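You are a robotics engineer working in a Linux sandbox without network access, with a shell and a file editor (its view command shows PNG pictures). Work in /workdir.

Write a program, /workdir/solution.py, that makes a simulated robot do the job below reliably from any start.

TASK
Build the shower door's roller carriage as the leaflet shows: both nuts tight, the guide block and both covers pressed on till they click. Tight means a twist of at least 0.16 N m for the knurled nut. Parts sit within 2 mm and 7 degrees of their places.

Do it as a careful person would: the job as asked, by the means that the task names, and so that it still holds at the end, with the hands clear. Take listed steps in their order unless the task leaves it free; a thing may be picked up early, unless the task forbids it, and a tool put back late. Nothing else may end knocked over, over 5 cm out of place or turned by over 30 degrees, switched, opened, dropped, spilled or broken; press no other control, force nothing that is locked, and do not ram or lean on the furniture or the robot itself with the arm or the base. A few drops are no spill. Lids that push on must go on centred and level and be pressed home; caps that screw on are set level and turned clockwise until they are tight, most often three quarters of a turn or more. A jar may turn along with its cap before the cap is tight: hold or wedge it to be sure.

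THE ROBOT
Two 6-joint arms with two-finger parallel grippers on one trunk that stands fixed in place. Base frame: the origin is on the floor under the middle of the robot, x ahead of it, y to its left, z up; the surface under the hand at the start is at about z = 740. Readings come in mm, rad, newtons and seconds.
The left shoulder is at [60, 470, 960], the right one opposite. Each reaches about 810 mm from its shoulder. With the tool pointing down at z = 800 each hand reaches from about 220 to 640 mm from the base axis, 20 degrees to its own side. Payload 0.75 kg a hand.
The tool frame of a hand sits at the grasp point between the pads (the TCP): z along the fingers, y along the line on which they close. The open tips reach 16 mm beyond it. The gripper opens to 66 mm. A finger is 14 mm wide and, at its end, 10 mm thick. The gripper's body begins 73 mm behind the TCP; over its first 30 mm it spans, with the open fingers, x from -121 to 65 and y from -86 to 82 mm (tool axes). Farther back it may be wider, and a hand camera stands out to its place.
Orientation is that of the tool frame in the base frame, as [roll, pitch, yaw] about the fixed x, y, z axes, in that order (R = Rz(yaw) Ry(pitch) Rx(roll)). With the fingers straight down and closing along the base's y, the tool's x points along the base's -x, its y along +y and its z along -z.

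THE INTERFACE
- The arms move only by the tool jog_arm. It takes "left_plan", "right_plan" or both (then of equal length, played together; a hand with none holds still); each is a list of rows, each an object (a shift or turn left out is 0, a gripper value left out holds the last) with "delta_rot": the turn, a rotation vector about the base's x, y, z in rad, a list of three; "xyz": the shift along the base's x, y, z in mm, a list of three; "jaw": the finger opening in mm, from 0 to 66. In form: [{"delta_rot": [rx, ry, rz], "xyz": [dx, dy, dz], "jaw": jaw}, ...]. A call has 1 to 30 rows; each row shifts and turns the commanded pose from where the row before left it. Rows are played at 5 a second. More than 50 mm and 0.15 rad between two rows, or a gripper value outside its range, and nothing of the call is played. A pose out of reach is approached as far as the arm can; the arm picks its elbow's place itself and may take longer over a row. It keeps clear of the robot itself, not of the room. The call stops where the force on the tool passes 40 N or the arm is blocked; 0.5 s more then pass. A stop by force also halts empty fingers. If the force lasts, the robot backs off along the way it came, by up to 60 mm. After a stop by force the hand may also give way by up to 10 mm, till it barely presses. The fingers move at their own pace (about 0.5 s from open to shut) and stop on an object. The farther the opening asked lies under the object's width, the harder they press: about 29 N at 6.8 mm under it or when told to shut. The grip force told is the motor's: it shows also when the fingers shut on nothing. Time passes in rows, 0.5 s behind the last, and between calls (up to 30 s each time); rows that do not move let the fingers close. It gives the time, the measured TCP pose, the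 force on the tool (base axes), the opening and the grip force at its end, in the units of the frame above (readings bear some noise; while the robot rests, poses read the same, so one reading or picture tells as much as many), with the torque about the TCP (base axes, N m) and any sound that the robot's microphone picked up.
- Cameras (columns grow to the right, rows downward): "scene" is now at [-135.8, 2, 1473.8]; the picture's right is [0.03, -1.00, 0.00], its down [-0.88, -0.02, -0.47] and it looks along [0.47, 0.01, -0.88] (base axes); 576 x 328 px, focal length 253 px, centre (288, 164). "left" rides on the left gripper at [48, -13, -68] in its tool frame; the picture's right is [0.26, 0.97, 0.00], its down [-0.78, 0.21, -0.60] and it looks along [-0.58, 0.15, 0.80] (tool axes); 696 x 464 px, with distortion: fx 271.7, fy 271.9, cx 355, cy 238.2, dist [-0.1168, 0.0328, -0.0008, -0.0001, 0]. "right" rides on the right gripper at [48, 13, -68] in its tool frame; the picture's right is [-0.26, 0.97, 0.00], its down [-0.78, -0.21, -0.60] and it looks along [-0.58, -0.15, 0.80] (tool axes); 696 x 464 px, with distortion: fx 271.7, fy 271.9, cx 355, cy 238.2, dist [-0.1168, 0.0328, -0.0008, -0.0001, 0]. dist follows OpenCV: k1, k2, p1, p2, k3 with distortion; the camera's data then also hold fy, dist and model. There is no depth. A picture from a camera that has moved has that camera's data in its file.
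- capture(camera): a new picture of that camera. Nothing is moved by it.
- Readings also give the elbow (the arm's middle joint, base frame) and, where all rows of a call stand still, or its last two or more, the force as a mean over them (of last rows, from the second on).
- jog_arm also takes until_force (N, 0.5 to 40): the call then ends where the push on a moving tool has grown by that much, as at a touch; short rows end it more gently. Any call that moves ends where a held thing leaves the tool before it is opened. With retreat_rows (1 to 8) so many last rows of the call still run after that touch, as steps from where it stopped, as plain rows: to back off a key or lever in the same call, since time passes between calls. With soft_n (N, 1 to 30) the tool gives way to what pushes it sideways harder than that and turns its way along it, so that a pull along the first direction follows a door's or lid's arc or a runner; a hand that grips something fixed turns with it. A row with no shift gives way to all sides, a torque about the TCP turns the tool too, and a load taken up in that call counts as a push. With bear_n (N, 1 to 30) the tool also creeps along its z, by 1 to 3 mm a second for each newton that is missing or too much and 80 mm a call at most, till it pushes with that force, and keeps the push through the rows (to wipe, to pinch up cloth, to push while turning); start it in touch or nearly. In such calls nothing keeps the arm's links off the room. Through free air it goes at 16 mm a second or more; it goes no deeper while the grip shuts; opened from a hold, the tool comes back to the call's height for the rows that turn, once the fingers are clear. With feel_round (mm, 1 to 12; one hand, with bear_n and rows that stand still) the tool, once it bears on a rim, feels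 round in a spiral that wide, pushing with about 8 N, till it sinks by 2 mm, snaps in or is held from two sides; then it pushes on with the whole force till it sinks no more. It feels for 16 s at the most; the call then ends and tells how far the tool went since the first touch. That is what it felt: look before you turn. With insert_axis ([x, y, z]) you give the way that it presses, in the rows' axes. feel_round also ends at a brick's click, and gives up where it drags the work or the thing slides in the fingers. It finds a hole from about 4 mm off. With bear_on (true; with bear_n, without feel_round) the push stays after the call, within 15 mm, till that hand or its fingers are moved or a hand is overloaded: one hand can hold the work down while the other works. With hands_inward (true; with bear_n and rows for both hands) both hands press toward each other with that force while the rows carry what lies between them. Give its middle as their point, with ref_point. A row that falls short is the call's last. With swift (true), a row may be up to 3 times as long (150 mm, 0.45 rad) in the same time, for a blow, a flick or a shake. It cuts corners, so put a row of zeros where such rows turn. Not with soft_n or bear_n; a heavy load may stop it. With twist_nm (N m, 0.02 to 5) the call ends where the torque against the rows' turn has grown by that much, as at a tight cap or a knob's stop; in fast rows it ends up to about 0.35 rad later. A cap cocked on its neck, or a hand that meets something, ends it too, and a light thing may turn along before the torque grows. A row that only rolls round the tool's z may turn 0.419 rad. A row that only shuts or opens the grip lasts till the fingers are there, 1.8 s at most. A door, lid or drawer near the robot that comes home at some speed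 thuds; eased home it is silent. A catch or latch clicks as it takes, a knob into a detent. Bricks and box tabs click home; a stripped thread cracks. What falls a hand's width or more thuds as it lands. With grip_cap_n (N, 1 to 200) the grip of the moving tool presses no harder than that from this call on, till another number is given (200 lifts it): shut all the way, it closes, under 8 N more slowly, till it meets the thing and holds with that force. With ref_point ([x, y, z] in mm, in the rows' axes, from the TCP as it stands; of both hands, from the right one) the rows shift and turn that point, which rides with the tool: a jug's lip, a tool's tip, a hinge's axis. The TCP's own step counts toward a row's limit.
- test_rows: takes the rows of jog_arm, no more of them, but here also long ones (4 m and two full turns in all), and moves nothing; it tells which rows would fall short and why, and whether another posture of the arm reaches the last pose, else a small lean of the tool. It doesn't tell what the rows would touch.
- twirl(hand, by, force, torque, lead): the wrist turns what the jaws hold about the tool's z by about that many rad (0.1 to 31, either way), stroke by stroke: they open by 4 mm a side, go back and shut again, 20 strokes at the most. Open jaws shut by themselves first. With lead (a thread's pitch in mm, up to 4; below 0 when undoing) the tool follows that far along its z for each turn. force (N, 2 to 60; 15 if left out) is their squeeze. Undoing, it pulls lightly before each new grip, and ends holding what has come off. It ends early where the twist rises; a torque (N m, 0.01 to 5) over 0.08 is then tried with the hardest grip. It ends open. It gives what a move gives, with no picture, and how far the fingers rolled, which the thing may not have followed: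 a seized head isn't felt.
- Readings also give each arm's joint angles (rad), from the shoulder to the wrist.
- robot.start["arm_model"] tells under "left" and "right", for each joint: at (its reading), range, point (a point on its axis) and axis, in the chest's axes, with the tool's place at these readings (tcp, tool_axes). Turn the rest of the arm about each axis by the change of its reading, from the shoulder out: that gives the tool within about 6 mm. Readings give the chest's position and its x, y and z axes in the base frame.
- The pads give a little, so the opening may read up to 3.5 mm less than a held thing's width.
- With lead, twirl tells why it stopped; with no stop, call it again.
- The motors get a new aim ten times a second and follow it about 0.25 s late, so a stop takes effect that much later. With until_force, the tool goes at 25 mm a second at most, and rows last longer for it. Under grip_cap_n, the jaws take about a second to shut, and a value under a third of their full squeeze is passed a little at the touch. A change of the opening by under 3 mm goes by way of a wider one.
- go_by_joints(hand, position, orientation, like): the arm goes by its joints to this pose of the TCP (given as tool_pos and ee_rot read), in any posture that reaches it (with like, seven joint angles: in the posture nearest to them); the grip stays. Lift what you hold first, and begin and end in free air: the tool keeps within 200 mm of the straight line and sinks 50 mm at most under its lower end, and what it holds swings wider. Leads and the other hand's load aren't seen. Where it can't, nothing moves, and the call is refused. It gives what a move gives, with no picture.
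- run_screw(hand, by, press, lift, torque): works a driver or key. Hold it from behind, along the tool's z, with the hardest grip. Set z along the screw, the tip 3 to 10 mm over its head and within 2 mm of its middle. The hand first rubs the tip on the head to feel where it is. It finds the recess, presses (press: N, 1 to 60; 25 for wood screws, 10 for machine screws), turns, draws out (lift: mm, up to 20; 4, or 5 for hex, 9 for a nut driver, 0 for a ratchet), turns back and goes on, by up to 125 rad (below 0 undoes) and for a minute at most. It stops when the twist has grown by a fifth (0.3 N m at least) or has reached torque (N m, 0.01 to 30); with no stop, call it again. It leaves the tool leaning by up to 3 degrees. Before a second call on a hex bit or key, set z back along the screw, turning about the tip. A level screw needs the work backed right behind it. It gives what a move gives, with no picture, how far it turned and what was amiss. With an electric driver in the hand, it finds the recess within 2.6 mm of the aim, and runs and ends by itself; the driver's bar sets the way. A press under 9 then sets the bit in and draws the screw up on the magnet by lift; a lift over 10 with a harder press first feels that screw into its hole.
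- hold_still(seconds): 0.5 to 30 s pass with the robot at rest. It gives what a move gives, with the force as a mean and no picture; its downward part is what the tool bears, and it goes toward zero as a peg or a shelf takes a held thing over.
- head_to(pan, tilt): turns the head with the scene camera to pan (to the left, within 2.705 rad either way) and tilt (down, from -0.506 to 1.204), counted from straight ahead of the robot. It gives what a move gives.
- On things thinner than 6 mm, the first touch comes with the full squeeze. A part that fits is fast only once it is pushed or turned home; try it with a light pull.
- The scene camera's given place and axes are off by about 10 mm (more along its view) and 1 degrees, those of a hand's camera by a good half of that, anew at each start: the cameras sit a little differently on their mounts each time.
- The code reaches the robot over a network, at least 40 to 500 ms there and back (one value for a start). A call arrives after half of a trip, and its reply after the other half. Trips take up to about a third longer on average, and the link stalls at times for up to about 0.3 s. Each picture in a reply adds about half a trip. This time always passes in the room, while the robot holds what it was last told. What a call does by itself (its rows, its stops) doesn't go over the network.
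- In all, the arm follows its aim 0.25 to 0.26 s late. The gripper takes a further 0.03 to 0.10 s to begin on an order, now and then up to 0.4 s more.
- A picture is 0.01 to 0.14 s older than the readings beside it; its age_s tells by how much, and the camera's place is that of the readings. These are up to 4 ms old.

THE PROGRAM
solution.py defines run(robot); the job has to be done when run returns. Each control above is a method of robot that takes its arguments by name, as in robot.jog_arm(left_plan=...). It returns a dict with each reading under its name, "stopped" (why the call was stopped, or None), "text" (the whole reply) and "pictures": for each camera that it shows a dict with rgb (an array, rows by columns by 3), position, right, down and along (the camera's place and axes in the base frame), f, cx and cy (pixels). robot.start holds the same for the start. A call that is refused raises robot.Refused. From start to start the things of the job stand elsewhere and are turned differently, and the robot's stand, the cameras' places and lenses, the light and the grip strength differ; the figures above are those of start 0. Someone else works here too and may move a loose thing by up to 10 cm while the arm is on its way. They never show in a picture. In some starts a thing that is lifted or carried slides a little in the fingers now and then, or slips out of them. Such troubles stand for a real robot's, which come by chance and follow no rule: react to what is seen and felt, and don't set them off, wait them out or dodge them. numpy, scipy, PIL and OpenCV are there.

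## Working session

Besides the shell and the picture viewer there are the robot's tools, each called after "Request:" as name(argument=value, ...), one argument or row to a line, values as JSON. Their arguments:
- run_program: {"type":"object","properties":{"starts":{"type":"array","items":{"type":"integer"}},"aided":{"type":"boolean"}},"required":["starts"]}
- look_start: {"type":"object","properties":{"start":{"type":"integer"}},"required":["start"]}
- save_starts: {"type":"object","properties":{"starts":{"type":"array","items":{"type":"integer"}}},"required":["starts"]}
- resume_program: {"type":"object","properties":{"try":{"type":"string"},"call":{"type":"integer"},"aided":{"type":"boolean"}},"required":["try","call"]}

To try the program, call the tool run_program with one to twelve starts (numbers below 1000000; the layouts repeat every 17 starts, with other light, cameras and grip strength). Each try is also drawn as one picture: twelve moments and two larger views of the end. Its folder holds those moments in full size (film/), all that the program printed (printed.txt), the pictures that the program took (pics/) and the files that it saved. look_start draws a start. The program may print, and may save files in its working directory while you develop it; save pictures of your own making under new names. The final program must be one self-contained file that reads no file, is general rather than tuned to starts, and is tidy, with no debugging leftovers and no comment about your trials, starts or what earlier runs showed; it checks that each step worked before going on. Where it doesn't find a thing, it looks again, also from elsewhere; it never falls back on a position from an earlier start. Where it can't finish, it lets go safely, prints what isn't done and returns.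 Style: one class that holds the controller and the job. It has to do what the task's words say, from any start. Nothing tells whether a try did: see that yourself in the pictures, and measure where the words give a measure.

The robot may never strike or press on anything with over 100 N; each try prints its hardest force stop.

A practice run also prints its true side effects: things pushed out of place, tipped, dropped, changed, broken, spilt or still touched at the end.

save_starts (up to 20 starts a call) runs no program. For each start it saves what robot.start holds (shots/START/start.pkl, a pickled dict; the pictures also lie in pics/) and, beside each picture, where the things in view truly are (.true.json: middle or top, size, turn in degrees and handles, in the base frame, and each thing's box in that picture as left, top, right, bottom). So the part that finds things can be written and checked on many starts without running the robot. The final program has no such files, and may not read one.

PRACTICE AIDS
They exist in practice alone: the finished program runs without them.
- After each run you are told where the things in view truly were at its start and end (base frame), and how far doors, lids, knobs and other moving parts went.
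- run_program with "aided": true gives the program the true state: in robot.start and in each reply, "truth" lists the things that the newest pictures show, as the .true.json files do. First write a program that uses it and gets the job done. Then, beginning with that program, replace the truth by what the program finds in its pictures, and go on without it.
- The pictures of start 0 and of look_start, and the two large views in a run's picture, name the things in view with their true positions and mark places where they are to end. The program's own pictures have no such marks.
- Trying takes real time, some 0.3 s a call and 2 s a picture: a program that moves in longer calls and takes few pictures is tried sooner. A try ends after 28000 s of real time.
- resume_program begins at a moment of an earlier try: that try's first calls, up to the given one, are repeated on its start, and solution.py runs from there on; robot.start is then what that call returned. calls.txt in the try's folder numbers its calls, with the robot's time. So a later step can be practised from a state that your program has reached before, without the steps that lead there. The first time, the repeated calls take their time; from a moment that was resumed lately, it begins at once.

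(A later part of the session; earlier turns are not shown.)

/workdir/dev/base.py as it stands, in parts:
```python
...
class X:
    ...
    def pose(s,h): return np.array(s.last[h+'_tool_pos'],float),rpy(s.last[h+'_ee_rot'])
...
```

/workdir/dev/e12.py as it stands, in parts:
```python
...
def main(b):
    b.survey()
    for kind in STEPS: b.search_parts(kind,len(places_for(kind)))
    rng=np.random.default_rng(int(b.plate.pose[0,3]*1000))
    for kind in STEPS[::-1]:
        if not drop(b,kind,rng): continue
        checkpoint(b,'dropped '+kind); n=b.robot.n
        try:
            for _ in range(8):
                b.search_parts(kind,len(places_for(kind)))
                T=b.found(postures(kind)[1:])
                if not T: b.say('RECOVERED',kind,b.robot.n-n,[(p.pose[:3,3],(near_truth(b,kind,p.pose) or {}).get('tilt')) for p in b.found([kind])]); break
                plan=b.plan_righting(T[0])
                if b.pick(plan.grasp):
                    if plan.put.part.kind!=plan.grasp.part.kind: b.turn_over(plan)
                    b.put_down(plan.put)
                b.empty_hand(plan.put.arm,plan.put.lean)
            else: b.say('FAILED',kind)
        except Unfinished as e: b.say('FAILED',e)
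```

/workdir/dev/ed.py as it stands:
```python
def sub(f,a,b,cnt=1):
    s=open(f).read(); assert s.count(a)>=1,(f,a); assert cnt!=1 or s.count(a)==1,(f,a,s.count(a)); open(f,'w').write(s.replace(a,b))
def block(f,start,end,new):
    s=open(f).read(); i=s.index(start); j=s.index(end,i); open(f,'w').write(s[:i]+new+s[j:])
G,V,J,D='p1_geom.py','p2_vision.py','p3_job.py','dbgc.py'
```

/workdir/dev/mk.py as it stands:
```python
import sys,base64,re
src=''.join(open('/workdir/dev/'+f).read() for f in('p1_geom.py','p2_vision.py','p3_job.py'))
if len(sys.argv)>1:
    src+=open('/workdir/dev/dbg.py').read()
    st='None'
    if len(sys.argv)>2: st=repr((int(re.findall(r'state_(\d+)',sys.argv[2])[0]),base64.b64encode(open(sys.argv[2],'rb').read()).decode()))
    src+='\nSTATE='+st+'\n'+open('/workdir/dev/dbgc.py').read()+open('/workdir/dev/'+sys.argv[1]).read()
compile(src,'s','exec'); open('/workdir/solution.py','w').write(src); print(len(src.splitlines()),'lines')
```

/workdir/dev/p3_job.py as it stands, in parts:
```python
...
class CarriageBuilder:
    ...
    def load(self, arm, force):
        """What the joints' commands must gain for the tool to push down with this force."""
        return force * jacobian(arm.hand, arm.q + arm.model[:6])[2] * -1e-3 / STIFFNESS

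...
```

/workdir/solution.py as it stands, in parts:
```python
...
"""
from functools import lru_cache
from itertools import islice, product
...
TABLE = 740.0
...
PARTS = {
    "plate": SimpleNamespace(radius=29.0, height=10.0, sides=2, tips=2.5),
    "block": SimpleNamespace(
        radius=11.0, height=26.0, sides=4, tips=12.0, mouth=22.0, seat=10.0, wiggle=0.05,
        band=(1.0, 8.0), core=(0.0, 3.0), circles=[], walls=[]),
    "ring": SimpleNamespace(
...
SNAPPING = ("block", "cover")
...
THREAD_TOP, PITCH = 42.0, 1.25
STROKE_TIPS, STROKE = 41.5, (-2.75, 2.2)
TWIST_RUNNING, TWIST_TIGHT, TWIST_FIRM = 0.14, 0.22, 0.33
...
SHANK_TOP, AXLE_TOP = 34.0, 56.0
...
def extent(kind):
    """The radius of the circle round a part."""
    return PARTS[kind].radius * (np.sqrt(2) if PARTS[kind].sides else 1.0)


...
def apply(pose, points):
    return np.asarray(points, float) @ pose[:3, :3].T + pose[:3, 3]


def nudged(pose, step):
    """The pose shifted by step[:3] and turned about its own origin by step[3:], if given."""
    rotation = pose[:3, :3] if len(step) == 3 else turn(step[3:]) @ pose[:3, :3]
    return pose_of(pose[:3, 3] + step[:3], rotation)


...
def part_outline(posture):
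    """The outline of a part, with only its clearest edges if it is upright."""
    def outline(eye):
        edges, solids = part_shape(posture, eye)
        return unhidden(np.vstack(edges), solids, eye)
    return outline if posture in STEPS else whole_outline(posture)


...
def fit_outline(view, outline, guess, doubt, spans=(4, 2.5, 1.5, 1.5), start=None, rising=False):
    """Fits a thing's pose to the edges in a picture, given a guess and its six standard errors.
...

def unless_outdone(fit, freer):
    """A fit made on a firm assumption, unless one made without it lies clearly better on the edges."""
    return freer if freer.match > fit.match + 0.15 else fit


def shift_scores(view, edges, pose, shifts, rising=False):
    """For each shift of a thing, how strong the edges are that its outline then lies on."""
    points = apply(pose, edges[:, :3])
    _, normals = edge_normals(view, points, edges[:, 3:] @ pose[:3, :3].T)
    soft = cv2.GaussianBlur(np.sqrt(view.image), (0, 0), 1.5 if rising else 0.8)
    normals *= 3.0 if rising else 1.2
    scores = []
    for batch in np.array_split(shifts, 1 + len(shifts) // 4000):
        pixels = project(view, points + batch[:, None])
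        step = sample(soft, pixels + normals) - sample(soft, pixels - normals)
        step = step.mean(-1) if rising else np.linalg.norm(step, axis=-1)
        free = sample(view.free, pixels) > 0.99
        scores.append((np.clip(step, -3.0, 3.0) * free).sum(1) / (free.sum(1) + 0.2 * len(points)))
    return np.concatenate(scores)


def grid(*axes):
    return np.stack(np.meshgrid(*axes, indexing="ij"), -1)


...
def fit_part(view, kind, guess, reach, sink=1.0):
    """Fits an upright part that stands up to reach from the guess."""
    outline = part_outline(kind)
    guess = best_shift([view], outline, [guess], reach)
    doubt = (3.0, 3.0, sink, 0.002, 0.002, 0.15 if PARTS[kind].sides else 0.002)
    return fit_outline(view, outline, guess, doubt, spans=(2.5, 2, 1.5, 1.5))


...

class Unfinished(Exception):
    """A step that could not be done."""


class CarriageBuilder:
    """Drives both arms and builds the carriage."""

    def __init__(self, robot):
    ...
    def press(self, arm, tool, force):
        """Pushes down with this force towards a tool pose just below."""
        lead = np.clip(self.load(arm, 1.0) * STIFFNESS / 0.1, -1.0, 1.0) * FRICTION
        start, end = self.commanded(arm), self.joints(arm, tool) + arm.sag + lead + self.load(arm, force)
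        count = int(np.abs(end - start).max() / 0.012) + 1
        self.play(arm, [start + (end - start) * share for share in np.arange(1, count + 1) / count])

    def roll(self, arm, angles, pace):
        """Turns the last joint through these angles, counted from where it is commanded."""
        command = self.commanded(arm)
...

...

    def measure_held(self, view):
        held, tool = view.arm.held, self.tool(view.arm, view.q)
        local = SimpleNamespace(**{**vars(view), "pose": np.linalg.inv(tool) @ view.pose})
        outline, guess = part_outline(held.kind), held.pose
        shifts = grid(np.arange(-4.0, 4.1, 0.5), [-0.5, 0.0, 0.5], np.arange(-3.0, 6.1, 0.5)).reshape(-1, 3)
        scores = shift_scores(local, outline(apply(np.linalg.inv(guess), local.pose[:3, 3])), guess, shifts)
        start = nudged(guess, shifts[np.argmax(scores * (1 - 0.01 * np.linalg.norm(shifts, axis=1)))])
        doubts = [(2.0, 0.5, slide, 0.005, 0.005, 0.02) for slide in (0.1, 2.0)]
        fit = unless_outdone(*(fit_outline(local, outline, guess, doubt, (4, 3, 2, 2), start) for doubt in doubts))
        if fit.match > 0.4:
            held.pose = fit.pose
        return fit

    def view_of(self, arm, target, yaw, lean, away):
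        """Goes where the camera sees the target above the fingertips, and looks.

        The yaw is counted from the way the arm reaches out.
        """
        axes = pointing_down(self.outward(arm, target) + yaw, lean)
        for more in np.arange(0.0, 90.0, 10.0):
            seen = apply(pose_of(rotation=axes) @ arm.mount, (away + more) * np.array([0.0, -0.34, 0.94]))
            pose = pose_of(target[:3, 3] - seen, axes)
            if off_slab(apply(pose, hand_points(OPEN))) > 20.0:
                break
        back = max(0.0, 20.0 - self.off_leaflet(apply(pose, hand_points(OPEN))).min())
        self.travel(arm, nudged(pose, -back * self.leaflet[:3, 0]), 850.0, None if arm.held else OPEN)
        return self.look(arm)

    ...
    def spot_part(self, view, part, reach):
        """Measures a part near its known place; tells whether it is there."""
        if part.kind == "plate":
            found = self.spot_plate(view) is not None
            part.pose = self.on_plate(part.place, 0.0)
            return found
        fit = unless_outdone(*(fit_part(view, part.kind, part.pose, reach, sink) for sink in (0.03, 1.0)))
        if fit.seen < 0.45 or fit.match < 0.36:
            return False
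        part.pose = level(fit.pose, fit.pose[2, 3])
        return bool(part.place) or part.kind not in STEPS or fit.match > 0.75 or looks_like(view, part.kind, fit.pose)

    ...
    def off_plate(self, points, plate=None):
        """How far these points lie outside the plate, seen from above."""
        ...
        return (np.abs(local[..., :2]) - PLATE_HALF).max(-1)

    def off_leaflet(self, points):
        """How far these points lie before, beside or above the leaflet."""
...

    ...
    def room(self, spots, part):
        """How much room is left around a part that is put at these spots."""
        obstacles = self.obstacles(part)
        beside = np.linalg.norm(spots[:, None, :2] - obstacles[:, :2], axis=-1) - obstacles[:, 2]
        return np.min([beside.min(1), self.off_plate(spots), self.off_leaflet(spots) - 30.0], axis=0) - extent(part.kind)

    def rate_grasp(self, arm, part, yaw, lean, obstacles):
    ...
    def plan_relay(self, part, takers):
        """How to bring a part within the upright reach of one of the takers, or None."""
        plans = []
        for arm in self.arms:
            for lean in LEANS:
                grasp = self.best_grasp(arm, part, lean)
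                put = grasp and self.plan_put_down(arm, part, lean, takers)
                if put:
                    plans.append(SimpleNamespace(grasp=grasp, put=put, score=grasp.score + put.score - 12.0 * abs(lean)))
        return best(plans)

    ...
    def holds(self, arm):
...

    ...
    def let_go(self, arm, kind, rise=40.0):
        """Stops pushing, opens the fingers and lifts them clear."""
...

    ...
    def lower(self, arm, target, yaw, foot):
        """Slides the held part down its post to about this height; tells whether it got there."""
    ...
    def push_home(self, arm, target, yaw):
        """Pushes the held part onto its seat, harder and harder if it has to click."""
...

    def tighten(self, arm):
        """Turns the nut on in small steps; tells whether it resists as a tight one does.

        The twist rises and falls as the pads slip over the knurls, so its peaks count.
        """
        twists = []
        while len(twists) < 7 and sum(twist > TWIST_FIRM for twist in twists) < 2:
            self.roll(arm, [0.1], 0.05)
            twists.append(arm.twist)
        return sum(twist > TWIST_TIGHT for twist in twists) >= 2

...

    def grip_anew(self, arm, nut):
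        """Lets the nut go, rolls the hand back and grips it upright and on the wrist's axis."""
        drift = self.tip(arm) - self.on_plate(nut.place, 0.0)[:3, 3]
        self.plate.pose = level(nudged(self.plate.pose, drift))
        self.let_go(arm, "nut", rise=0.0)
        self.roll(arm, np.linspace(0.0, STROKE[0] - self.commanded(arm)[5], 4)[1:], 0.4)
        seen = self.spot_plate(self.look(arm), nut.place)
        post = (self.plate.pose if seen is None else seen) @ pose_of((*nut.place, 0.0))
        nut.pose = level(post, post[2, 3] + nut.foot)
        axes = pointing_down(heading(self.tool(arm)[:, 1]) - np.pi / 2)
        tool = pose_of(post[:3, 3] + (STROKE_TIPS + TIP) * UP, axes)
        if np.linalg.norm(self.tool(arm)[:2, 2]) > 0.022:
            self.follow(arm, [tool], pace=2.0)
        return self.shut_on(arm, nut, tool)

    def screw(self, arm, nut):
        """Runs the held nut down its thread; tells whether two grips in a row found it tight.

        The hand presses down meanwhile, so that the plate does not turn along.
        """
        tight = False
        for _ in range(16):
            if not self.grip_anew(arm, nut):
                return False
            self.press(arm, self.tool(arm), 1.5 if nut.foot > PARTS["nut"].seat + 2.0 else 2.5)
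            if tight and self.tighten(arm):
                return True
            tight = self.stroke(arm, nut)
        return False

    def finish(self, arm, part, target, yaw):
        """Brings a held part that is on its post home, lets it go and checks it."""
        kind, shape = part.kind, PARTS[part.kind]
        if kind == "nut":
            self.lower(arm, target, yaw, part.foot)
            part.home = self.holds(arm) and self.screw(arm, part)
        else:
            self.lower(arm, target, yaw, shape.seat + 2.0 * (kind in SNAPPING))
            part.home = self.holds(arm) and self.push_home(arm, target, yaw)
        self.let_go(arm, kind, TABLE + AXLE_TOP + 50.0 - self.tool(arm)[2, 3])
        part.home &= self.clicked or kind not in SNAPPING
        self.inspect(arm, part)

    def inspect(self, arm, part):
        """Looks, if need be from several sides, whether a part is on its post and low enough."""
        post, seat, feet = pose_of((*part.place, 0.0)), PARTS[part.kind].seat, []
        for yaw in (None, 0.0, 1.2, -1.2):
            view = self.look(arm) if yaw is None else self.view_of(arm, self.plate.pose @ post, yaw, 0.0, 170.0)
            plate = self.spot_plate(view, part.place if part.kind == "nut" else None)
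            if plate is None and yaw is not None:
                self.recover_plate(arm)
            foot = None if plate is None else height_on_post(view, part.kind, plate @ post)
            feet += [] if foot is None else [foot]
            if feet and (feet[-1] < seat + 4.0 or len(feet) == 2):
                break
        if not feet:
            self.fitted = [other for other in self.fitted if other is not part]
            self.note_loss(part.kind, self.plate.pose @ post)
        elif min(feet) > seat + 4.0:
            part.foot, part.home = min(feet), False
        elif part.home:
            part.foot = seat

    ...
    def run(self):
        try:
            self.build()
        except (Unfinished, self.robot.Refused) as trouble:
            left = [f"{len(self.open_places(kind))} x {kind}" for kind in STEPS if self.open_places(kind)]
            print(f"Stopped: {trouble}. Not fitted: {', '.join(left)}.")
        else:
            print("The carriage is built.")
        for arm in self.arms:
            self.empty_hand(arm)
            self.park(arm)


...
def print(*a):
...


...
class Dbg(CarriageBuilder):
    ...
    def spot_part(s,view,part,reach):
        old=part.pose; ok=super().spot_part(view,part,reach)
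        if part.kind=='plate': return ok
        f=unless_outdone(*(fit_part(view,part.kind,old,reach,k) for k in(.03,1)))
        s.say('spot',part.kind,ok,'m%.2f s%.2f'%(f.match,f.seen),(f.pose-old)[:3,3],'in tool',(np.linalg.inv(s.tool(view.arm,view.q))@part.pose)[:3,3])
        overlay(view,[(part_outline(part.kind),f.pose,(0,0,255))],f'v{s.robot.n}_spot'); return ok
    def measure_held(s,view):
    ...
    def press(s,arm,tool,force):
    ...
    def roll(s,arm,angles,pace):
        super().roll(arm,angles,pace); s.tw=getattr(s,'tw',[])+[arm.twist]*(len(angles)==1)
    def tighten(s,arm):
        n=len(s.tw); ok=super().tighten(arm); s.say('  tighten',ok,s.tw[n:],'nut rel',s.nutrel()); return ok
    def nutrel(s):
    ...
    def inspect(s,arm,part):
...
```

```bash
cd /workdir/dev; export OMP_NUM_THREADS=1; python3 - <<'E'
from ed import *
sub(G,"from functools import lru_cache","from functools import lru_cache, reduce")
block(V,"def unless_outdone","def shift_scores",'''def steadiest(fits):
    """Of fits that assume less and less, the first that no later one clearly beats."""
    return reduce(lambda fit, freer: freer if freer.match > fit.match + 0.15 else fit, fits)


''')
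sub(J,"unless_outdone(*(fit_part(view, part.kind, part.pose, reach, sink) for sink in (0.03, 1.0)))","steadiest(fit_part(view, part.kind, part.pose, reach, sink) for sink in (0.03, 1.0))")
sub(D,"unless_outdone(*(fit_part(view,part.kind,old,reach,k) for k in(.03,1)))","steadiest(fit_part(view,part.kind,old,reach,k) for k in(.03,1))")
block(J,"    def measure_held","    def view_of",'''    def measure_held(self, view):
        """Finds the held part in the fingers: as it was gripped, shifted sideways, or slid along them."""
        held, tool = view.arm.held, self.tool(view.arm, view.q)
        local = SimpleNamespace(**{**vars(view), "pose": np.linalg.inv(tool) @ view.pose})
        outline, guess = part_outline(held.kind), held.pose
        shifts = grid(np.arange(-4.0, 4.1, 0.5), [-0.5, 0.0, 0.5], np.arange(-3.0, 8.1, 0.5)).reshape(-1, 3)
        scores = shift_scores(local, outline(apply(np.linalg.inv(guess), local.pose[:3, 3])), guess, shifts)
        shifted = nudged(guess, shifts[np.argmax(scores * (1 - 0.01 * np.linalg.norm(shifts, axis=1)))])
        ways = ((0.1, (3, 2, 1.5), guess), (0.1, (4, 3, 2, 2), shifted), (2.0, (4, 3, 2, 2), shifted))
        fit = steadiest(fit_outline(local, outline, guess, (2.0, 0.5, slide, 0.005, 0.005, 0.02), spans, start)
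                        for slide, spans, start in ways)
        if fit.match > 0.4:
            held.pose = fit.pose
        return fit

''')
block(J,"    def tighten","    def grip_anew",'''    def turn_nut(self, arm, nut, angle, pace):
        """Turns the held nut on, and keeps track of its height."""
        start = arm.q[5]
        self.roll(arm, [angle], pace)
        nut.foot = max(nut.foot - (arm.q[5] - start) * PITCH / (2 * np.pi), PARTS["nut"].seat)

    def tighten(self, arm, nut):
        """Turns the nut on in small steps; tells whether it resists as a tight one does.

        The twist rises and falls as the pads slip over the knurls, so its peaks count.
        """
        twists = []
        while len(twists) < 7 and sum(twist > TWIST_FIRM for twist in twists) < 2:
            self.turn_nut(arm, nut, 0.1, 0.05)
            twists.append(arm.twist)
        nut.twist = max(twists)
        return nut.twist > TWIST_FIRM or sum(twist > TWIST_TIGHT for twist in twists) >= 2

    def stroke(self, arm, nut):
        """Turns the held nut as far as the wrist goes or until it resists; tells whether it came tight.

        Near its seat the twist is read at short intervals.
        """
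        while arm.q[5] < STROKE[1] - 0.1 and self.holds(arm):
            free_run = (nut.foot - PARTS["nut"].seat - 1.2) * 2 * np.pi / PITCH
            angle = min(STROKE[1] - arm.q[5], 2.6, max(free_run, 0.35))
            self.turn_nut(arm, nut, angle, 0.3 if angle > 0.5 else 0.12)
            if arm.twist > TWIST_RUNNING:
                return self.tighten(arm, nut)
        return False

''')
block(J,"    def screw","    def inspect",'''    def screw(self, arm, nut):
        """Runs the held nut down its thread; tells whether two grips in a row found it tight.

        The hand presses down meanwhile, so that the plate does not turn along.
        """
        tight = False
        for _ in range(24):
            if not self.grip_anew(arm, nut):
                return False
            self.press(arm, self.tool(arm), 1.5 if nut.foot > PARTS["nut"].seat + 2.0 else 2.5)
            if tight and self.tighten(arm, nut):
                return True
            tight = not tight and self.stroke(arm, nut)
        return False

    def finish(self, arm, part, target, yaw):
        """Brings a held part that is on its post home, lets it go and checks it."""
        kind = part.kind
        if kind == "nut":
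            self.lower(arm, target, yaw, part.foot)
            home = self.holds(arm) and self.screw(arm, part)
        else:
            self.lower(arm, target, yaw, PARTS[kind].seat + 2.0 * (kind in SNAPPING))
            home = self.holds(arm) and self.push_home(arm, target, yaw)
        self.let_go(arm, kind, TABLE + AXLE_TOP + 50.0 - self.tool(arm)[2, 3])
        part.home = self.clicked if kind in SNAPPING else home
        self.inspect(arm, part)

''')
sub(J,'''            print("The carriage is built.")''','''            twists = " and ".join(f"{part.twist:.2f}" for part in self.fitted if part.kind == "nut")
            print(f"The carriage is built. The block and covers clicked; the nuts took {twists} N m.")''')
sub(D,"def tighten(s,arm):\n        n=len(s.tw); ok=super().tighten(arm)","def tighten(s,arm,nut):\n        n=len(s.tw); ok=super().tighten(arm,nut)")
E
cat > lint.py <<'E'
import re,ast,collections
s=open('/workdir/solution.py').read(); t=ast.parse(s)
print('lines',s.count('\n'),'long',[(i+1,len(l)) for i,l in enumerate(s.splitlines()) if len(l)>120])
names=[n.name for n in ast.walk(t) if isinstance(n,(ast.FunctionDef,ast.ClassDef))]+[x.id for n in t.body if isinstance(n,ast.Assign) for tg in n.targets for x in ast.walk(tg) if isinstance(x,ast.Name)]+[a.asname or a.name for n in t.body if isinstance(n,(ast.Import,ast.ImportFrom)) for a in n.names]
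print('unused',[n for n in names if len(re.findall(r'\b%s\b'%n,s))<2])
for f in ast.walk(t):
    if isinstance(f,ast.FunctionDef):
        st={n.id for n in ast.walk(f) if isinstance(n,ast.Name) and isinstance(n.ctx,ast.Store)}|{a.arg for a in f.args.args}; ld={n.id for n in ast.walk(f) if isinstance(n,ast.Name) and isinstance(n.ctx,ast.Load)}
        if st-ld-{'_'}: print('unused in',f.name,st-ld-{'_'})
attrs=collections.Counter(n.attr for n in ast.walk(t) if isinstance(n,ast.Attribute) and isinstance(n.ctx,ast.Load))
print('attrs never read',{n.attr for n in ast.walk(t) if isinstance(n,ast.Attribute) and isinstance(n.ctx,ast.Store)}-set(attrs),{k.arg for n in ast.walk(t) if isinstance(n,ast.Call) and getattr(n.func,'id','')=='SimpleNamespace' for k in n.keywords}-set(attrs))
E
python3 mk.py; python3 lint.py; python3 -m pyflakes ../solution.py 2>&1 | head
```

```text
1903 lines
lines 1903 long [(1368, 121), (1431, 121)]
unused ['__init__']
unused in tool {'self'}
unused in joints {'self'}
unused in within_reach {'self'}
unused in outward {'self'}
unused in load {'self'}
unused in commanded {'self'}
unused in measure_mount {'self'}
unused in holds {'self'}
unused in carrying {'self'}
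unused in turn_over {'self'}
unused in overreach {'self'}
attrs never read set() {None}
python3.13: No module named pyflakes
```

```bash
cd /workdir/dev; export OMP_NUM_THREADS=1; sed -n '1368p;1431p' ../solution.py; python3 - <<'E'
from ed import *
sub(J,'''        return np.min([beside.min(1), self.off_plate(spots), self.off_leaflet(spots) - 30.0], axis=0) - extent(part.kind)
''','''        gaps = beside.min(1), self.off_plate(spots), self.off_leaflet(spots) - 30.0
        return np.min(gaps, axis=0) - extent(part.kind)
''')
sub(J,'''                    plans.append(SimpleNamespace(grasp=grasp, put=put, score=grasp.score + put.score - 12.0 * abs(lean)))
''','''                    score = grasp.score + put.score - 12.0 * abs(lean)
                    plans.append(SimpleNamespace(grasp=grasp, put=put, score=score))
''')
sub(J,'''class Unfinished(Exception):
    """A step that could not be done."""


class CarriageBuilder:
    """Drives both arms and builds the carriage."""
''','''# ---------------------------------------------------------------- the controller and the job

class CarriageBuilder:
    """Drives both arms and builds the carriage. A step that cannot be done raises RuntimeError."""
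''')
sub(J,"Unfinished","RuntimeError",0)
sub('e12.py',"Unfinished","RuntimeError",0)
E
python3 mk.py; python3 lint.py | head -2; cp ../solution.py /workdir/dev/bak2/final_v1.py
```

```text
        return np.min([beside.min(1), self.off_plate(spots), self.off_leaflet(spots) - 30.0], axis=0) - extent(part.kind)
                    plans.append(SimpleNamespace(grasp=grasp, put=put, score=grasp.score + put.score - 12.0 * abs(lean)))
1903 lines
lines 1903 long []
unused ['__init__']
```

Request:
run_program(
  starts=[112,113,114,115,116,209,226,238,307,343,412,523],
)

```text
start 112: the program ran to its end; ended at 1131 s after 520 calls; force stops 0; side effects: none; picture: runs/028_start112/film.png
truly, at the start (base frame, mm): carriage plate middle [256.0, 27.0, 768.0], turned -93.0 degrees; ball bearing middle [375.0, 271.0, 747.0], turned 97.0 degrees; grooved wheel middle [467.0, 292.0, 749.0], turned 96.0 degrees; spacer ring middle [380.0, -74.0, 745.0], turned 86.0 degrees; ball bearing middle [404.0, -128.0, 747.0], turned -154.0 degrees; grooved wheel middle [379.0, 130.0, 749.0], turned 27.0 degrees; knurled nut middle [467.0, -76.0, 747.0], turned 38.0 degrees; axle cover middle [449.0, -11.0, 750.0], turned 7.0 degrees; knurled nut middle [390.0, 17.0, 747.0], turned -147.0 degrees; axle cover middle [463.0, -212.0, 750.0], turned 82.0 degrees; guide block middle [277.0, -128.0, 753.0], turned -62.0 degrees
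truly, at the end (base frame, mm): carriage plate middle [251.0, 24.0, 768.0], turned -95.0 degrees; grooved wheel middle [256.0, 77.0, 768.0], turned -63.0 degrees; ball bearing middle [256.0, 76.0, 767.0], turned -167.0 degrees; grooved wheel middle [247.0, -28.0, 768.0], turned 25.0 degrees; knurled nut middle [256.0, 76.0, 781.0], turned -159.0 degrees; axle cover middle [256.0, 76.0, 789.0], turned -63.0 degrees; knurled nut middle [248.0, -28.0, 781.0], turned -149.0 degrees; axle cover middle [248.0, -28.0, 789.0], turned -169.0 degrees; guide block middle [235.0, 26.0, 763.0], turned -95.0 degrees
The carriage is built. The block and covers clicked; the nuts took 0.39 and 0.48 N m.

start 113: the program ran to its end; ended at 1129 s after 551 calls; force stops 0; side effects: none; picture: runs/028_start113/film.png
truly, at the start (base frame, mm): carriage plate middle [389.0, -6.0, 768.0], turned -91.0 degrees; spacer ring middle [476.0, -70.0, 745.0], turned 96.0 degrees; ball bearing middle [545.0, 81.0, 747.0], turned -31.0 degrees; grooved wheel middle [515.0, 209.0, 749.0], turned -93.0 degrees; spacer ring middle [392.0, 139.0, 745.0], turned -94.0 degrees; ball bearing middle [321.0, 111.0, 747.0], turned 176.0 degrees; grooved wheel middle [439.0, -178.0, 749.0], turned -23.0 degrees; knurled nut middle [469.0, 151.0, 747.0], turned -2.0 degrees; axle cover middle [352.0, 213.0, 750.0], turned 23.0 degrees; knurled nut middle [583.0, -86.0, 747.0], turned 156.0 degrees; axle cover middle [316.0, -71.0, 750.0], turned 35.0 degrees; guide block middle [490.0, 22.0, 753.0], turned -166.0 degrees; leaflet middle [728.0, -86.0, 873.0], turned -89.0 degrees
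truly, at the end (base frame, mm): carriage plate middle [379.0, -4.0, 768.0], turned -91.0 degrees; grooved wheel middle [381.0, 47.0, 768.0], turned 151.0 degrees; grooved wheel middle [378.0, -57.0, 768.0], turned -96.0 degrees; axle cover middle [381.0, 48.0, 789.0], turned 84.0 degrees; knurled nut middle [379.0, -56.0, 781.0], turned 97.0 degrees; axle cover middle [379.0, -56.0, 789.0], turned 0.0 degrees; guide block middle [363.0, -4.0, 763.0], turned -91.0 degrees
The carriage is built. The block and covers clicked; the nuts took 0.51 and 0.42 N m.

start 114: the program ran to its end; ended at 1021 s after 513 calls; force stops 0; side effects: none; picture: runs/028_start114/film.png
truly, at the start (base frame, mm): carriage plate middle [285.0, -6.0, 768.0], turned 122.0 degrees; spacer ring middle [441.0, 10.0, 745.0], turned 170.0 degrees; ball bearing middle [518.0, 266.0, 747.0], turned 43.0 degrees; grooved wheel middle [531.0, 1.0, 749.0], turned 52.0 degrees; spacer ring middle [340.0, -289.0, 745.0], turned -83.0 degrees; ball bearing middle [429.0, 83.0, 747.0], turned 99.0 degrees; grooved wheel middle [326.0, -227.0, 749.0], turned 111.0 degrees; knurled nut middle [401.0, -41.0, 747.0], turned 16.0 degrees; axle cover middle [366.0, 136.0, 750.0], turned 19.0 degrees; knurled nut middle [316.0, 275.0, 747.0], turned -179.0 degrees; axle cover middle [435.0, -112.0, 750.0], turned 22.0 degrees; guide block middle [421.0, -321.0, 753.0], turned -128.0 degrees; leaflet middle [723.0, -49.0, 873.0], turned -99.0 degrees
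truly, at the end (base frame, mm): carriage plate middle [282.0, -2.0, 768.0], turned 120.0 degrees; grooved wheel middle [255.0, 42.0, 768.0], turned 92.0 degrees; grooved wheel middle [307.0, -47.0, 768.0], turned -135.0 degrees; axle cover middle [255.0, 42.0, 789.0], turned 62.0 degrees; axle cover middle [307.0, -48.0, 789.0], turned 37.0 degrees; guide block middle [296.0, 6.0, 763.0], turned 31.0 degrees
The carriage is built. The block and covers clicked; the nuts took 0.35 and 0.44 N m.

start 115: the program ran to its end; ended at 1249 s after 610 calls; force stops 0; side effects: none; picture: runs/028_start115/film.png
truly, at the start (base frame, mm): carriage plate middle [414.0, 7.0, 768.0], turned -167.0 degrees; spacer ring middle [456.0, -87.0, 745.0], turned -58.0 degrees; ball bearing middle [423.0, 99.0, 747.0], turned 33.0 degrees; grooved wheel middle [548.0, 251.0, 749.0], turned 88.0 degrees; spacer ring middle [451.0, -226.0, 745.0], turned 95.0 degrees; ball bearing middle [523.0, 145.0, 747.0], turned 88.0 degrees; grooved wheel middle [613.0, -268.0, 749.0], turned -135.0 degrees; knurled nut middle [433.0, -280.0, 747.0], turned -123.0 degrees; axle cover middle [515.0, -103.0, 750.0], turned -84.0 degrees; knurled nut middle [497.0, -200.0, 747.0], turned 124.0 degrees; axle cover middle [351.0, -155.0, 750.0], turned 88.0 degrees; guide block middle [533.0, -370.0, 753.0], turned -87.0 degrees; leaflet middle [807.0, -150.0, 873.0], turned -91.0 degrees
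truly, at the end (base frame, mm): carriage plate middle [365.0, 41.0, 768.0], turned -148.0 degrees; grooved wheel middle [410.0, 68.0, 768.0], turned -90.0 degrees; grooved wheel middle [322.0, 13.0, 768.0], turned -22.0 degrees; axle cover middle [321.0, 13.0, 789.0], turned -31.0 degrees; axle cover middle [410.0, 67.0, 789.0], turned 89.0 degrees; guide block middle [357.0, 55.0, 763.0], turned -58.0 degrees
The carriage is built. The block and covers clicked; the nuts took 0.36 and 0.41 N m.

start 116: the program ran to its end; ended at 1197 s after 581 calls; force stops 0; side effects: none; picture: runs/028_start116/film.png
truly, at the start (base frame, mm): carriage plate middle [305.0, -88.0, 768.0], turned -171.0 degrees; spacer ring middle [238.0, 170.0, 745.0], turned -117.0 degrees; ball bearing middle [340.0, 212.0, 747.0], turned -77.0 degrees; grooved wheel middle [467.0, -81.0, 749.0], turned -107.0 degrees; spacer ring middle [270.0, 22.0, 745.0], turned -30.0 degrees; ball bearing middle [399.0, 145.0, 747.0], turned -99.0 degrees; grooved wheel middle [444.0, -338.0, 749.0], turned 158.0 degrees; knurled nut middle [351.0, -213.0, 747.0], turned 84.0 degrees; axle cover middle [327.0, 116.0, 750.0], turned -92.0 degrees; knurled nut middle [403.0, 241.0, 747.0], turned 145.0 degrees; axle cover middle [503.0, 69.0, 750.0], turned 56.0 degrees; guide block middle [471.0, -146.0, 753.0], turned -65.0 degrees; leaflet middle [667.0, -53.0, 873.0], turned -89.0 degrees
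truly, at the end (base frame, mm): carriage plate middle [302.0, -88.0, 768.0], turned -172.0 degrees; ball bearing middle [250.0, -96.0, 767.0], turned -126.0 degrees; grooved wheel middle [353.0, -82.0, 768.0], turned 170.0 degrees; grooved wheel middle [251.0, -95.0, 768.0], turned 172.0 degrees; knurled nut middle [250.0, -96.0, 781.0], turned 73.0 degrees; axle cover middle [353.0, -82.0, 789.0], turned -114.0 degrees; axle cover middle [250.0, -96.0, 789.0], turned 13.0 degrees; guide block middle [299.0, -72.0, 763.0], turned 97.0 degrees
The carriage is built. The block and covers clicked; the nuts took 0.43 and 0.43 N m.

start 209: the program ran to its end; ended at 1421 s after 630 calls; force stops 0; side effects: none; picture: runs/028_start209/film.png
truly, at the start (base frame, mm): carriage plate middle [462.0, 74.0, 768.0], turned -86.0 degrees; spacer ring middle [473.0, 356.0, 745.0], turned 9.0 degrees; ball bearing middle [365.0, 189.0, 747.0], turned 88.0 degrees; grooved wheel middle [601.0, 191.0, 749.0], turned -62.0 degrees; spacer ring middle [572.0, 100.0, 745.0], turned -95.0 degrees; ball bearing middle [433.0, -74.0, 747.0], turned -105.0 degrees; grooved wheel middle [540.0, -207.0, 749.0], turned 93.0 degrees; knurled nut middle [502.0, -267.0, 747.0], turned -179.0 degrees; axle cover middle [429.0, 284.0, 750.0], turned -143.0 degrees; knurled nut middle [359.0, 128.0, 747.0], turned -149.0 degrees; axle cover middle [543.0, -59.0, 750.0], turned 2.0 degrees; guide block middle [638.0, -134.0, 753.0], turned -173.0 degrees
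truly, at the end (base frame, mm): carriage plate middle [436.0, 104.0, 768.0], turned -87.0 degrees; grooved wheel middle [434.0, 156.0, 768.0], turned 1.0 degrees; grooved wheel middle [440.0, 52.0, 768.0], turned -121.0 degrees; axle cover middle [434.0, 156.0, 789.0], turned -141.0 degrees; axle cover middle [440.0, 52.0, 789.0], turned 41.0 degrees; guide block middle [420.0, 103.0, 763.0], turned -87.0 degrees
The carriage is built. The block and covers clicked; the nuts took 0.38 and 0.29 N m.

start 226: the program ran to its end; ended at 1220 s after 631 calls; force stops 0; side effects: none; picture: runs/028_start226/film.png
truly, at the start (base frame, mm): carriage plate middle [462.0, 74.0, 768.0], turned -86.0 degrees; spacer ring middle [473.0, 356.0, 745.0], turned 9.0 degrees; ball bearing middle [365.0, 189.0, 747.0], turned 88.0 degrees; grooved wheel middle [601.0, 191.0, 749.0], turned -62.0 degrees; ball bearing middle [433.0, -74.0, 747.0], turned -105.0 degrees; grooved wheel middle [540.0, -207.0, 749.0], turned 93.0 degrees; knurled nut middle [502.0, -267.0, 747.0], turned -179.0 degrees; axle cover middle [429.0, 284.0, 750.0], turned -143.0 degrees; knurled nut middle [359.0, 128.0, 747.0], turned -149.0 degrees; axle cover middle [543.0, -59.0, 750.0], turned 2.0 degrees; guide block middle [638.0, -134.0, 753.0], turned -173.0 degrees
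truly, at the end (base frame, mm): carriage plate middle [430.0, 109.0, 768.0], turned -86.0 degrees; grooved wheel middle [428.0, 161.0, 768.0], turned 147.0 degrees; grooved wheel middle [435.0, 57.0, 768.0], turned -21.0 degrees; axle cover middle [427.0, 161.0, 789.0], turned -142.0 degrees; axle cover middle [435.0, 57.0, 789.0], turned 26.0 degrees; guide block middle [414.0, 108.0, 763.0], turned -86.0 degrees
The carriage is built. The block and covers clicked; the nuts took 0.43 and 0.40 N m.

start 238: the program ran to its end; ended at 1273 s after 608 calls; force stops 0; side effects: none; picture: runs/028_start238/film.png
truly, at the start (base frame, mm): carriage plate middle [364.0, -115.0, 768.0], turned 159.0 degrees; spacer ring middle [535.0, -78.0, 745.0], turned 0.0 degrees; ball bearing middle [339.0, 60.0, 747.0], turned 34.0 degrees; grooved wheel middle [456.0, 8.0, 749.0], turned 159.0 degrees; spacer ring middle [489.0, -223.0, 745.0], turned 118.0 degrees; ball bearing middle [504.0, -126.0, 747.0], turned -66.0 degrees; grooved wheel middle [379.0, -244.0, 749.0], turned 125.0 degrees; knurled nut middle [473.0, 81.0, 747.0], turned -146.0 degrees; axle cover middle [463.0, 230.0, 750.0], turned -49.0 degrees; knurled nut middle [449.0, -333.0, 747.0], turned -120.0 degrees; axle cover middle [476.0, 139.0, 750.0], turned 166.0 degrees; guide block middle [359.0, -394.0, 753.0], turned -46.0 degrees; leaflet middle [761.0, 26.0, 873.0], turned -80.0 degrees
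truly, at the end (base frame, mm): carriage plate middle [356.0, -118.0, 768.0], turned 156.0 degrees; grooved wheel middle [403.0, -139.0, 768.0], turned -80.0 degrees; grooved wheel middle [309.0, -96.0, 768.0], turned 113.0 degrees; knurled nut middle [404.0, -140.0, 781.0], turned -115.0 degrees; axle cover middle [404.0, -140.0, 789.0], turned -46.0 degrees; axle cover middle [309.0, -97.0, 789.0], turned 134.0 degrees; guide block middle [363.0, -103.0, 763.0], turned -24.0 degrees
The carriage is built. The block and covers clicked; the nuts took 0.37 and 0.43 N m.

start 307: the program ran to its end; ended at 1050 s after 503 calls; force stops 0; side effects: none; picture: runs/028_start307/film.png
truly, at the start (base frame, mm): carriage plate middle [346.0, 72.0, 768.0], turned -92.0 degrees; spacer ring middle [368.0, 197.0, 745.0], turned -56.0 degrees; ball bearing middle [330.0, 288.0, 747.0], turned -4.0 degrees; grooved wheel middle [423.0, 309.0, 749.0], turned 89.0 degrees; spacer ring middle [452.0, -120.0, 745.0], turned -106.0 degrees; ball bearing middle [279.0, -164.0, 747.0], turned -153.0 degrees; grooved wheel middle [449.0, -24.0, 749.0], turned 105.0 degrees; knurled nut middle [341.0, -85.0, 747.0], turned 151.0 degrees; axle cover middle [267.0, 123.0, 750.0], turned 144.0 degrees; knurled nut middle [424.0, 165.0, 747.0], turned -2.0 degrees; axle cover middle [484.0, 162.0, 750.0], turned 137.0 degrees; guide block middle [339.0, -249.0, 753.0], turned -110.0 degrees
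truly, at the end (base frame, mm): carriage plate middle [342.0, 71.0, 768.0], turned -93.0 degrees; grooved wheel middle [345.0, 123.0, 768.0], turned -29.0 degrees; grooved wheel middle [339.0, 19.0, 768.0], turned -51.0 degrees; axle cover middle [340.0, 19.0, 789.0], turned 160.0 degrees; axle cover middle [346.0, 123.0, 789.0], turned 153.0 degrees; guide block middle [326.0, 72.0, 763.0], turned -94.0 degrees
The carriage is built. The block and covers clicked; the nuts took 0.36 and 0.40 N m.

start 343: the program ran to its end; ended at 1135 s after 557 calls; force stops 0; side effects: none; picture: runs/028_start343/film.png
truly, at the start (base frame, mm): carriage plate middle [289.0, 36.0, 768.0], turned 87.0 degrees; spacer ring middle [326.0, -105.0, 745.0], turned 110.0 degrees; ball bearing middle [398.0, 236.0, 747.0], turned -157.0 degrees; grooved wheel middle [486.0, 34.0, 749.0], turned -107.0 degrees; spacer ring middle [246.0, -219.0, 745.0], turned -92.0 degrees; ball bearing middle [504.0, -216.0, 747.0], turned -32.0 degrees; grooved wheel middle [480.0, -304.0, 749.0], turned 86.0 degrees; knurled nut middle [383.0, -99.0, 747.0], turned 11.0 degrees; axle cover middle [388.0, 162.0, 750.0], turned 167.0 degrees; knurled nut middle [341.0, 249.0, 747.0], turned -79.0 degrees; axle cover middle [400.0, -177.0, 750.0], turned -103.0 degrees; guide block middle [501.0, -65.0, 753.0], turned -43.0 degrees; leaflet middle [675.0, -136.0, 873.0], turned -95.0 degrees
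truly, at the end (base frame, mm): carriage plate middle [292.0, 36.0, 768.0], turned 86.0 degrees; grooved wheel middle [296.0, 88.0, 768.0], turned -105.0 degrees; grooved wheel middle [288.0, -16.0, 768.0], turned 117.0 degrees; axle cover middle [295.0, 88.0, 789.0], turned 167.0 degrees; axle cover middle [287.0, -16.0, 789.0], turned -112.0 degrees; guide block middle [308.0, 35.0, 763.0], turned 86.0 degrees
The carriage is built. The block and covers clicked; the nuts took 0.48 and 0.49 N m.

start 412: the program ran to its end; ended at 1131 s after 526 calls; force stops 0; side effects: none; picture: runs/028_start412/film.png
truly, at the start (base frame, mm): carriage plate middle [288.0, 65.0, 768.0], turned -87.0 degrees; spacer ring middle [478.0, 14.0, 745.0], turned -8.0 degrees; ball bearing middle [335.0, 254.0, 747.0], turned 145.0 degrees; grooved wheel middle [392.0, 36.0, 749.0], turned -62.0 degrees; spacer ring middle [430.0, -142.0, 745.0], turned 13.0 degrees; ball bearing middle [490.0, 114.0, 747.0], turned 92.0 degrees; grooved wheel middle [501.0, -112.0, 749.0], turned -5.0 degrees; axle cover middle [430.0, 137.0, 750.0], turned -78.0 degrees; knurled nut middle [298.0, 189.0, 747.0], turned 15.0 degrees; axle cover middle [274.0, -225.0, 750.0], turned 45.0 degrees; guide block middle [223.0, -50.0, 753.0], turned -103.0 degrees; leaflet middle [677.0, 14.0, 873.0], turned -92.0 degrees
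truly, at the end (base frame, mm): carriage plate middle [282.0, 64.0, 768.0], turned -86.0 degrees; grooved wheel middle [280.0, 116.0, 768.0], turned -139.0 degrees; grooved wheel middle [285.0, 13.0, 768.0], turned 83.0 degrees; knurled nut middle [286.0, 12.0, 781.0], turned -2.0 degrees; axle cover middle [279.0, 116.0, 789.0], turned -93.0 degrees; axle cover middle [286.0, 12.0, 789.0], turned 75.0 degrees; guide block middle [266.0, 63.0, 763.0], turned 93.0 degrees
The carriage is built. The block and covers clicked; the nuts took 0.32 and 0.36 N m.

start 523: the program ran to its end; ended at 1182 s after 587 calls; force stops 0; side effects: none; picture: runs/028_start523/film.png
truly, at the start (base frame, mm): carriage plate middle [414.0, 7.0, 768.0], turned -167.0 degrees; spacer ring middle [456.0, -87.0, 745.0], turned -58.0 degrees; ball bearing middle [423.0, 99.0, 747.0], turned 33.0 degrees; grooved wheel middle [548.0, 251.0, 749.0], turned 88.0 degrees; spacer ring middle [451.0, -226.0, 745.0], turned 95.0 degrees; ball bearing middle [523.0, 145.0, 747.0], turned 88.0 degrees; grooved wheel middle [613.0, -268.0, 749.0], turned -135.0 degrees; knurled nut middle [433.0, -280.0, 747.0], turned -123.0 degrees; axle cover middle [515.0, -103.0, 750.0], turned -84.0 degrees; knurled nut middle [497.0, -200.0, 747.0], turned 124.0 degrees; axle cover middle [351.0, -155.0, 750.0], turned 88.0 degrees; guide block middle [533.0, -370.0, 753.0], turned -87.0 degrees
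truly, at the end (base frame, mm): carriage plate middle [366.0, 31.0, 768.0], turned -149.0 degrees; grooved wheel middle [411.0, 57.0, 768.0], turned -93.0 degrees; grooved wheel middle [322.0, 3.0, 768.0], turned 169.0 degrees; axle cover middle [411.0, 57.0, 789.0], turned -48.0 degrees; axle cover middle [322.0, 3.0, 789.0], turned 131.0 degrees; guide block middle [358.0, 44.0, 763.0], turned -59.0 degrees
The carriage is built. The block and covers clicked; the nuts took 0.34 and 0.39 N m.
```

```bash
cd /workdir/runs; ls 028_start115 028_start115/film; head -5 028_start115/calls.txt | cut -c1-200; for d in 028_*; do echo $d $(grep -ciE "left the tool" $d/calls.txt) $(grep -ciE "blocked" $d/calls.txt) $(grep -ciE "snap|click" $d/calls.txt) $(grep -ciE "thud|crack|pop" $d/calls.txt); done; grep -hvE "^[0-9 .]*(jog_arm|capture)" 028_*/calls.txt | cut -c1-150 | head
```

```text
028_start115:
calls.txt
film
film.png
pics
printed.txt
solution.py

028_start115/film:
00_0s.png
01_46s.png
02_76s.png
03_151s.png
04_219s.png
05_304s.png
06_379s.png
07_539s.png
08_739s.png
09_959s.png
10_1069s.png
11_1249s.png
1 0.8 s go_by_joints
2 3.4 s jog_arm
3 4.2 s go_by_joints
4 7.3 s jog_arm
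5 7.4 s capture
028_start112 0 0 0 0
028_start113 0 0 0 0
028_start114 0 0 0 0
028_start115 0 0 0 0
028_start116 0 0 0 0
028_start209 0 0 0 0
028_start226 0 0 0 0
028_start238 0 0 0 0
028_start307 0 0 0 0
028_start343 0 0 0 0
028_start412 0 0 0 0
028_start523 0 0 0 0
1 0.9 s go_by_joints
2 4.7 s jog_arm
3 5.6 s go_by_joints
4 8.4 s jog_arm
5 8.6 s capture
6 10.9 s jog_arm
7 11.2 s capture
8 14.3 s jog_arm
9 14.6 s capture
10 17.5 s jog_arm
```

View /workdir/runs/028_start115/film.png

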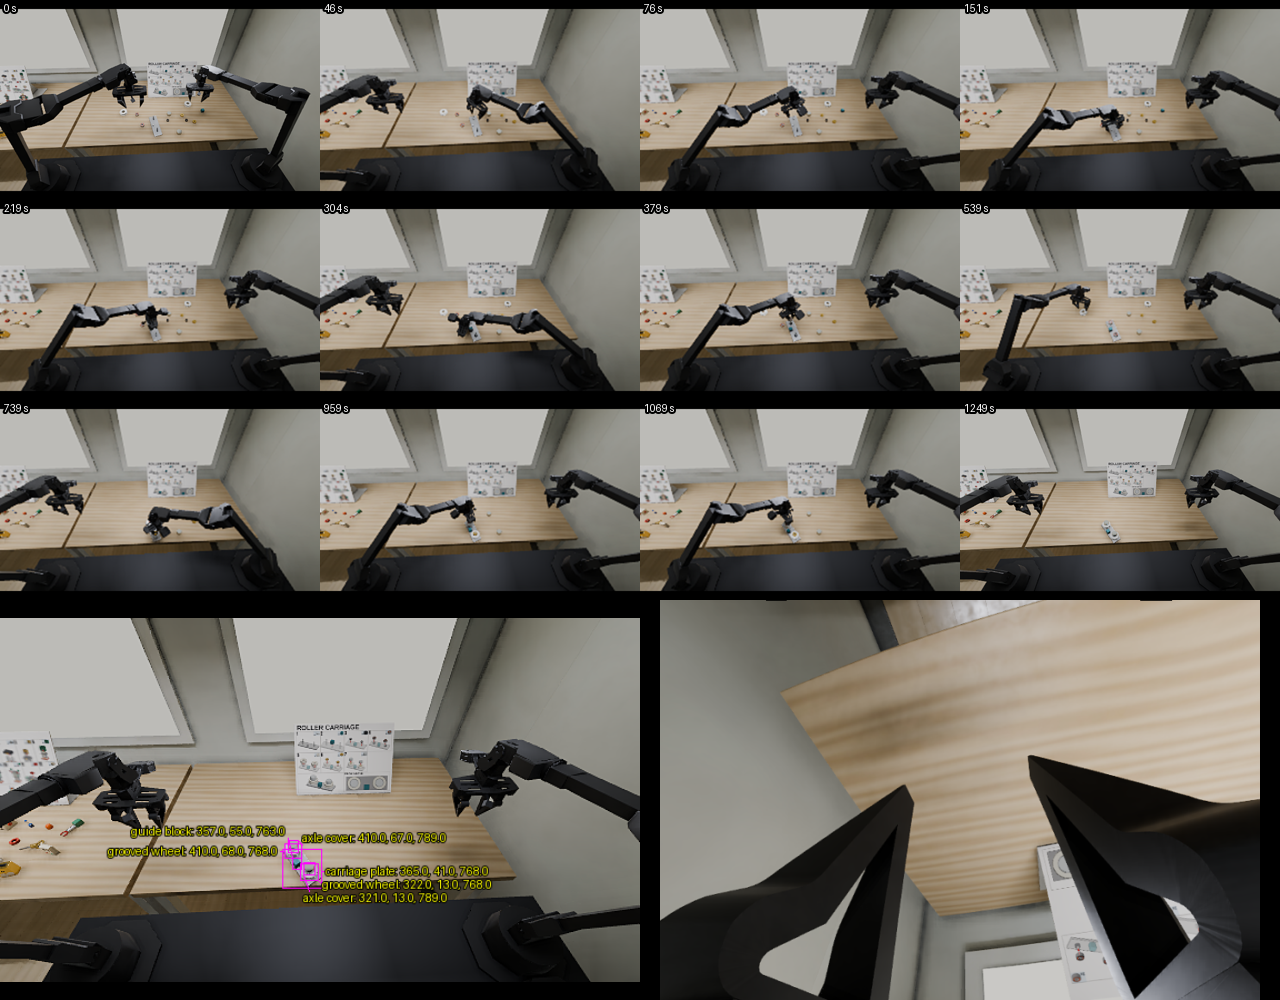

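```bash
cd /workdir/dev; export OMP_NUM_THREADS=1; ls ../shots | tr '\n' ' '; cat > lay.py <<'E'
import json,glob,numpy as np,pickle
L={}
for d in glob.glob('/workdir/runs/02[3-7]*/log.pkl'):
    s=int(d.split('start')[1].split('/')[0])%17
    try: log=pickle.load(open(d,'rb'))
    except Exception: continue
    T=L.setdefault(s,{})
    if T: continue
    for e in log[:50]:
        for t in e.get('truth') or []:
            if not any(n==t['name'] and np.hypot(c[0]-t['centre'][0],c[1]-t['centre'][1])<8 for (n,c) in T): T[(t['name'],tuple(t['centre']))]=t['yaw']
for s in sorted(L):
    T=L[s]; P=[(c,y) for (n,c),y in T.items() if 'plate' in n]; F=[(c,y) for (n,c),y in T.items() if 'leaflet' in n]
    if not P: continue
    Q=np.array([c[:2] for (n,c) in T if 'plate' not in n and 'leaflet' not in n]); D=np.linalg.norm(Q[:,None]-Q,axis=-1)+1e3*np.eye(len(Q))
    a=np.radians(P[0][1]); R=np.array([[np.cos(a),-np.sin(a)],[np.sin(a),np.cos(a)]]); off=(np.abs((Q-P[0][0][:2])@R)-(85,29)).max(1)
    out=np.min([np.linalg.norm(Q-(60,y),axis=1) for y in(470,-470)],0)
    print(s,len(Q),'plate',P[0][0][:2],P[0][1],'x',Q[:,0].min(),Q[:,0].max(),'y',Q[:,1].min(),Q[:,1].max(),'r %.0f %.0f'%(np.hypot(*Q.T).min(),np.hypot(*Q.T).max()),'pair %.0f offplate %.0f out %.0f'%(D.min(),off.min(),out.max()),'leaf',F[0] if F else None)
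pickle.dump(L,open('layouts.pkl','wb'))
E
python3 lay.py
```

```text
0 1 10 11 12 13 14 15 16 2 3 4 5 6 7 8 9 0 11 plate (364.0, -115.0) 159.0 x 339.0 535.0 y -394.0 230.0 r 344 559 pair 57 offplate 50 out 616 leaf ((761.0, 26.0, 873.0), -80.0)
1 11 plate (346.0, 72.0) -92.0 x 267.0 484.0 y -249.0 309.0 r 294 524 pair 60 offplate 41 out 592 leaf ((697.0, 54.0, 873.0), -96.0)
2 11 plate (396.0, -48.0) 8.0 x 237.0 559.0 y -334.0 218.0 r 237 599 pair 72 offplate 55 out 634 leaf ((722.0, -27.0, 873.0), -87.0)
3 11 plate (289.0, 36.0) 87.0 x 246.0 504.0 y -304.0 249.0 r 329 568 pair 57 offplate 54 out 610 leaf ((675.0, -136.0, 873.0), -95.0)
4 11 plate (288.0, 65.0) -87.0 x 215.0 501.0 y -225.0 254.0 r 215 513 pair 51 offplate 38 out 619 leaf ((677.0, 14.0, 873.0), -92.0)
5 11 plate (462.0, 74.0) -86.0 x 359.0 638.0 y -267.0 356.0 r 381 652 pair 61 offplate 53 out 669 leaf ((784.0, -50.0, 873.0), -89.0)
6 11 plate (321.0, 155.0) 107.0 x 255.0 564.0 y -225.0 393.0 r 267 624 pair 68 offplate 62 out 659 leaf ((690.0, -36.0, 873.0), -84.0)
7 11 plate (458.0, 111.0) 170.0 x 261.0 535.0 y -370.0 202.0 r 274 536 pair 50 offplate 45 out 651 leaf ((724.0, 19.0, 873.0), -91.0)
8 11 plate (475.0, 91.0) 177.0 x 330.0 646.0 y -273.0 199.0 r 330 658 pair 62 offplate 61 out 680 leaf ((821.0, 137.0, 873.0), -88.0)
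9 11 plate (365.0, -19.0) 10.0 x 299.0 645.0 y -263.0 291.0 r 316 674 pair 48 offplate 51 out 646 leaf ((746.0, -55.0, 873.0), -91.0)
10 11 plate (256.0, 27.0) -93.0 x 181.0 467.0 y -212.0 292.0 r 229 551 pair 59 offplate 52 out 602 leaf ((669.0, -22.0, 873.0), -79.0)
11 11 plate (389.0, -6.0) -91.0 x 316.0 583.0 y -178.0 213.0 r 324 589 pair 74 offplate 41 out 649 leaf ((728.0, -86.0, 873.0), -89.0)
12 15 plate (285.0, -6.0) 122.0 x 316.0 531.0 y -342.0 275.0 r 390 582 pair 12 offplate 51 out 665 leaf ((723.0, -49.0, 873.0), -99.0)
13 11 plate (414.0, 7.0) -167.0 x 351.0 613.0 y -370.0 251.0 r 384 669 pair 53 offplate 59 out 589 leaf ((807.0, -150.0, 873.0), -91.0)
14 11 plate (305.0, -88.0) -171.0 x 238.0 503.0 y -338.0 241.0 r 271 558 pair 65 offplate 70 out 598 leaf ((667.0, -53.0, 873.0), -89.0)
15 11 plate (402.0, 48.0) -97.0 x 277.0 567.0 y -279.0 415.0 r 283 571 pair 66 offplate 73 out 670 leaf ((757.0, 3.0, 873.0), -83.0)
16 11 plate (343.0, 42.0) 100.0 x 238.0 556.0 y -225.0 232.0 r 257 602 pair 67 offplate 61 out 612 leaf ((707.0, -61.0, 873.0), -76.0)
```

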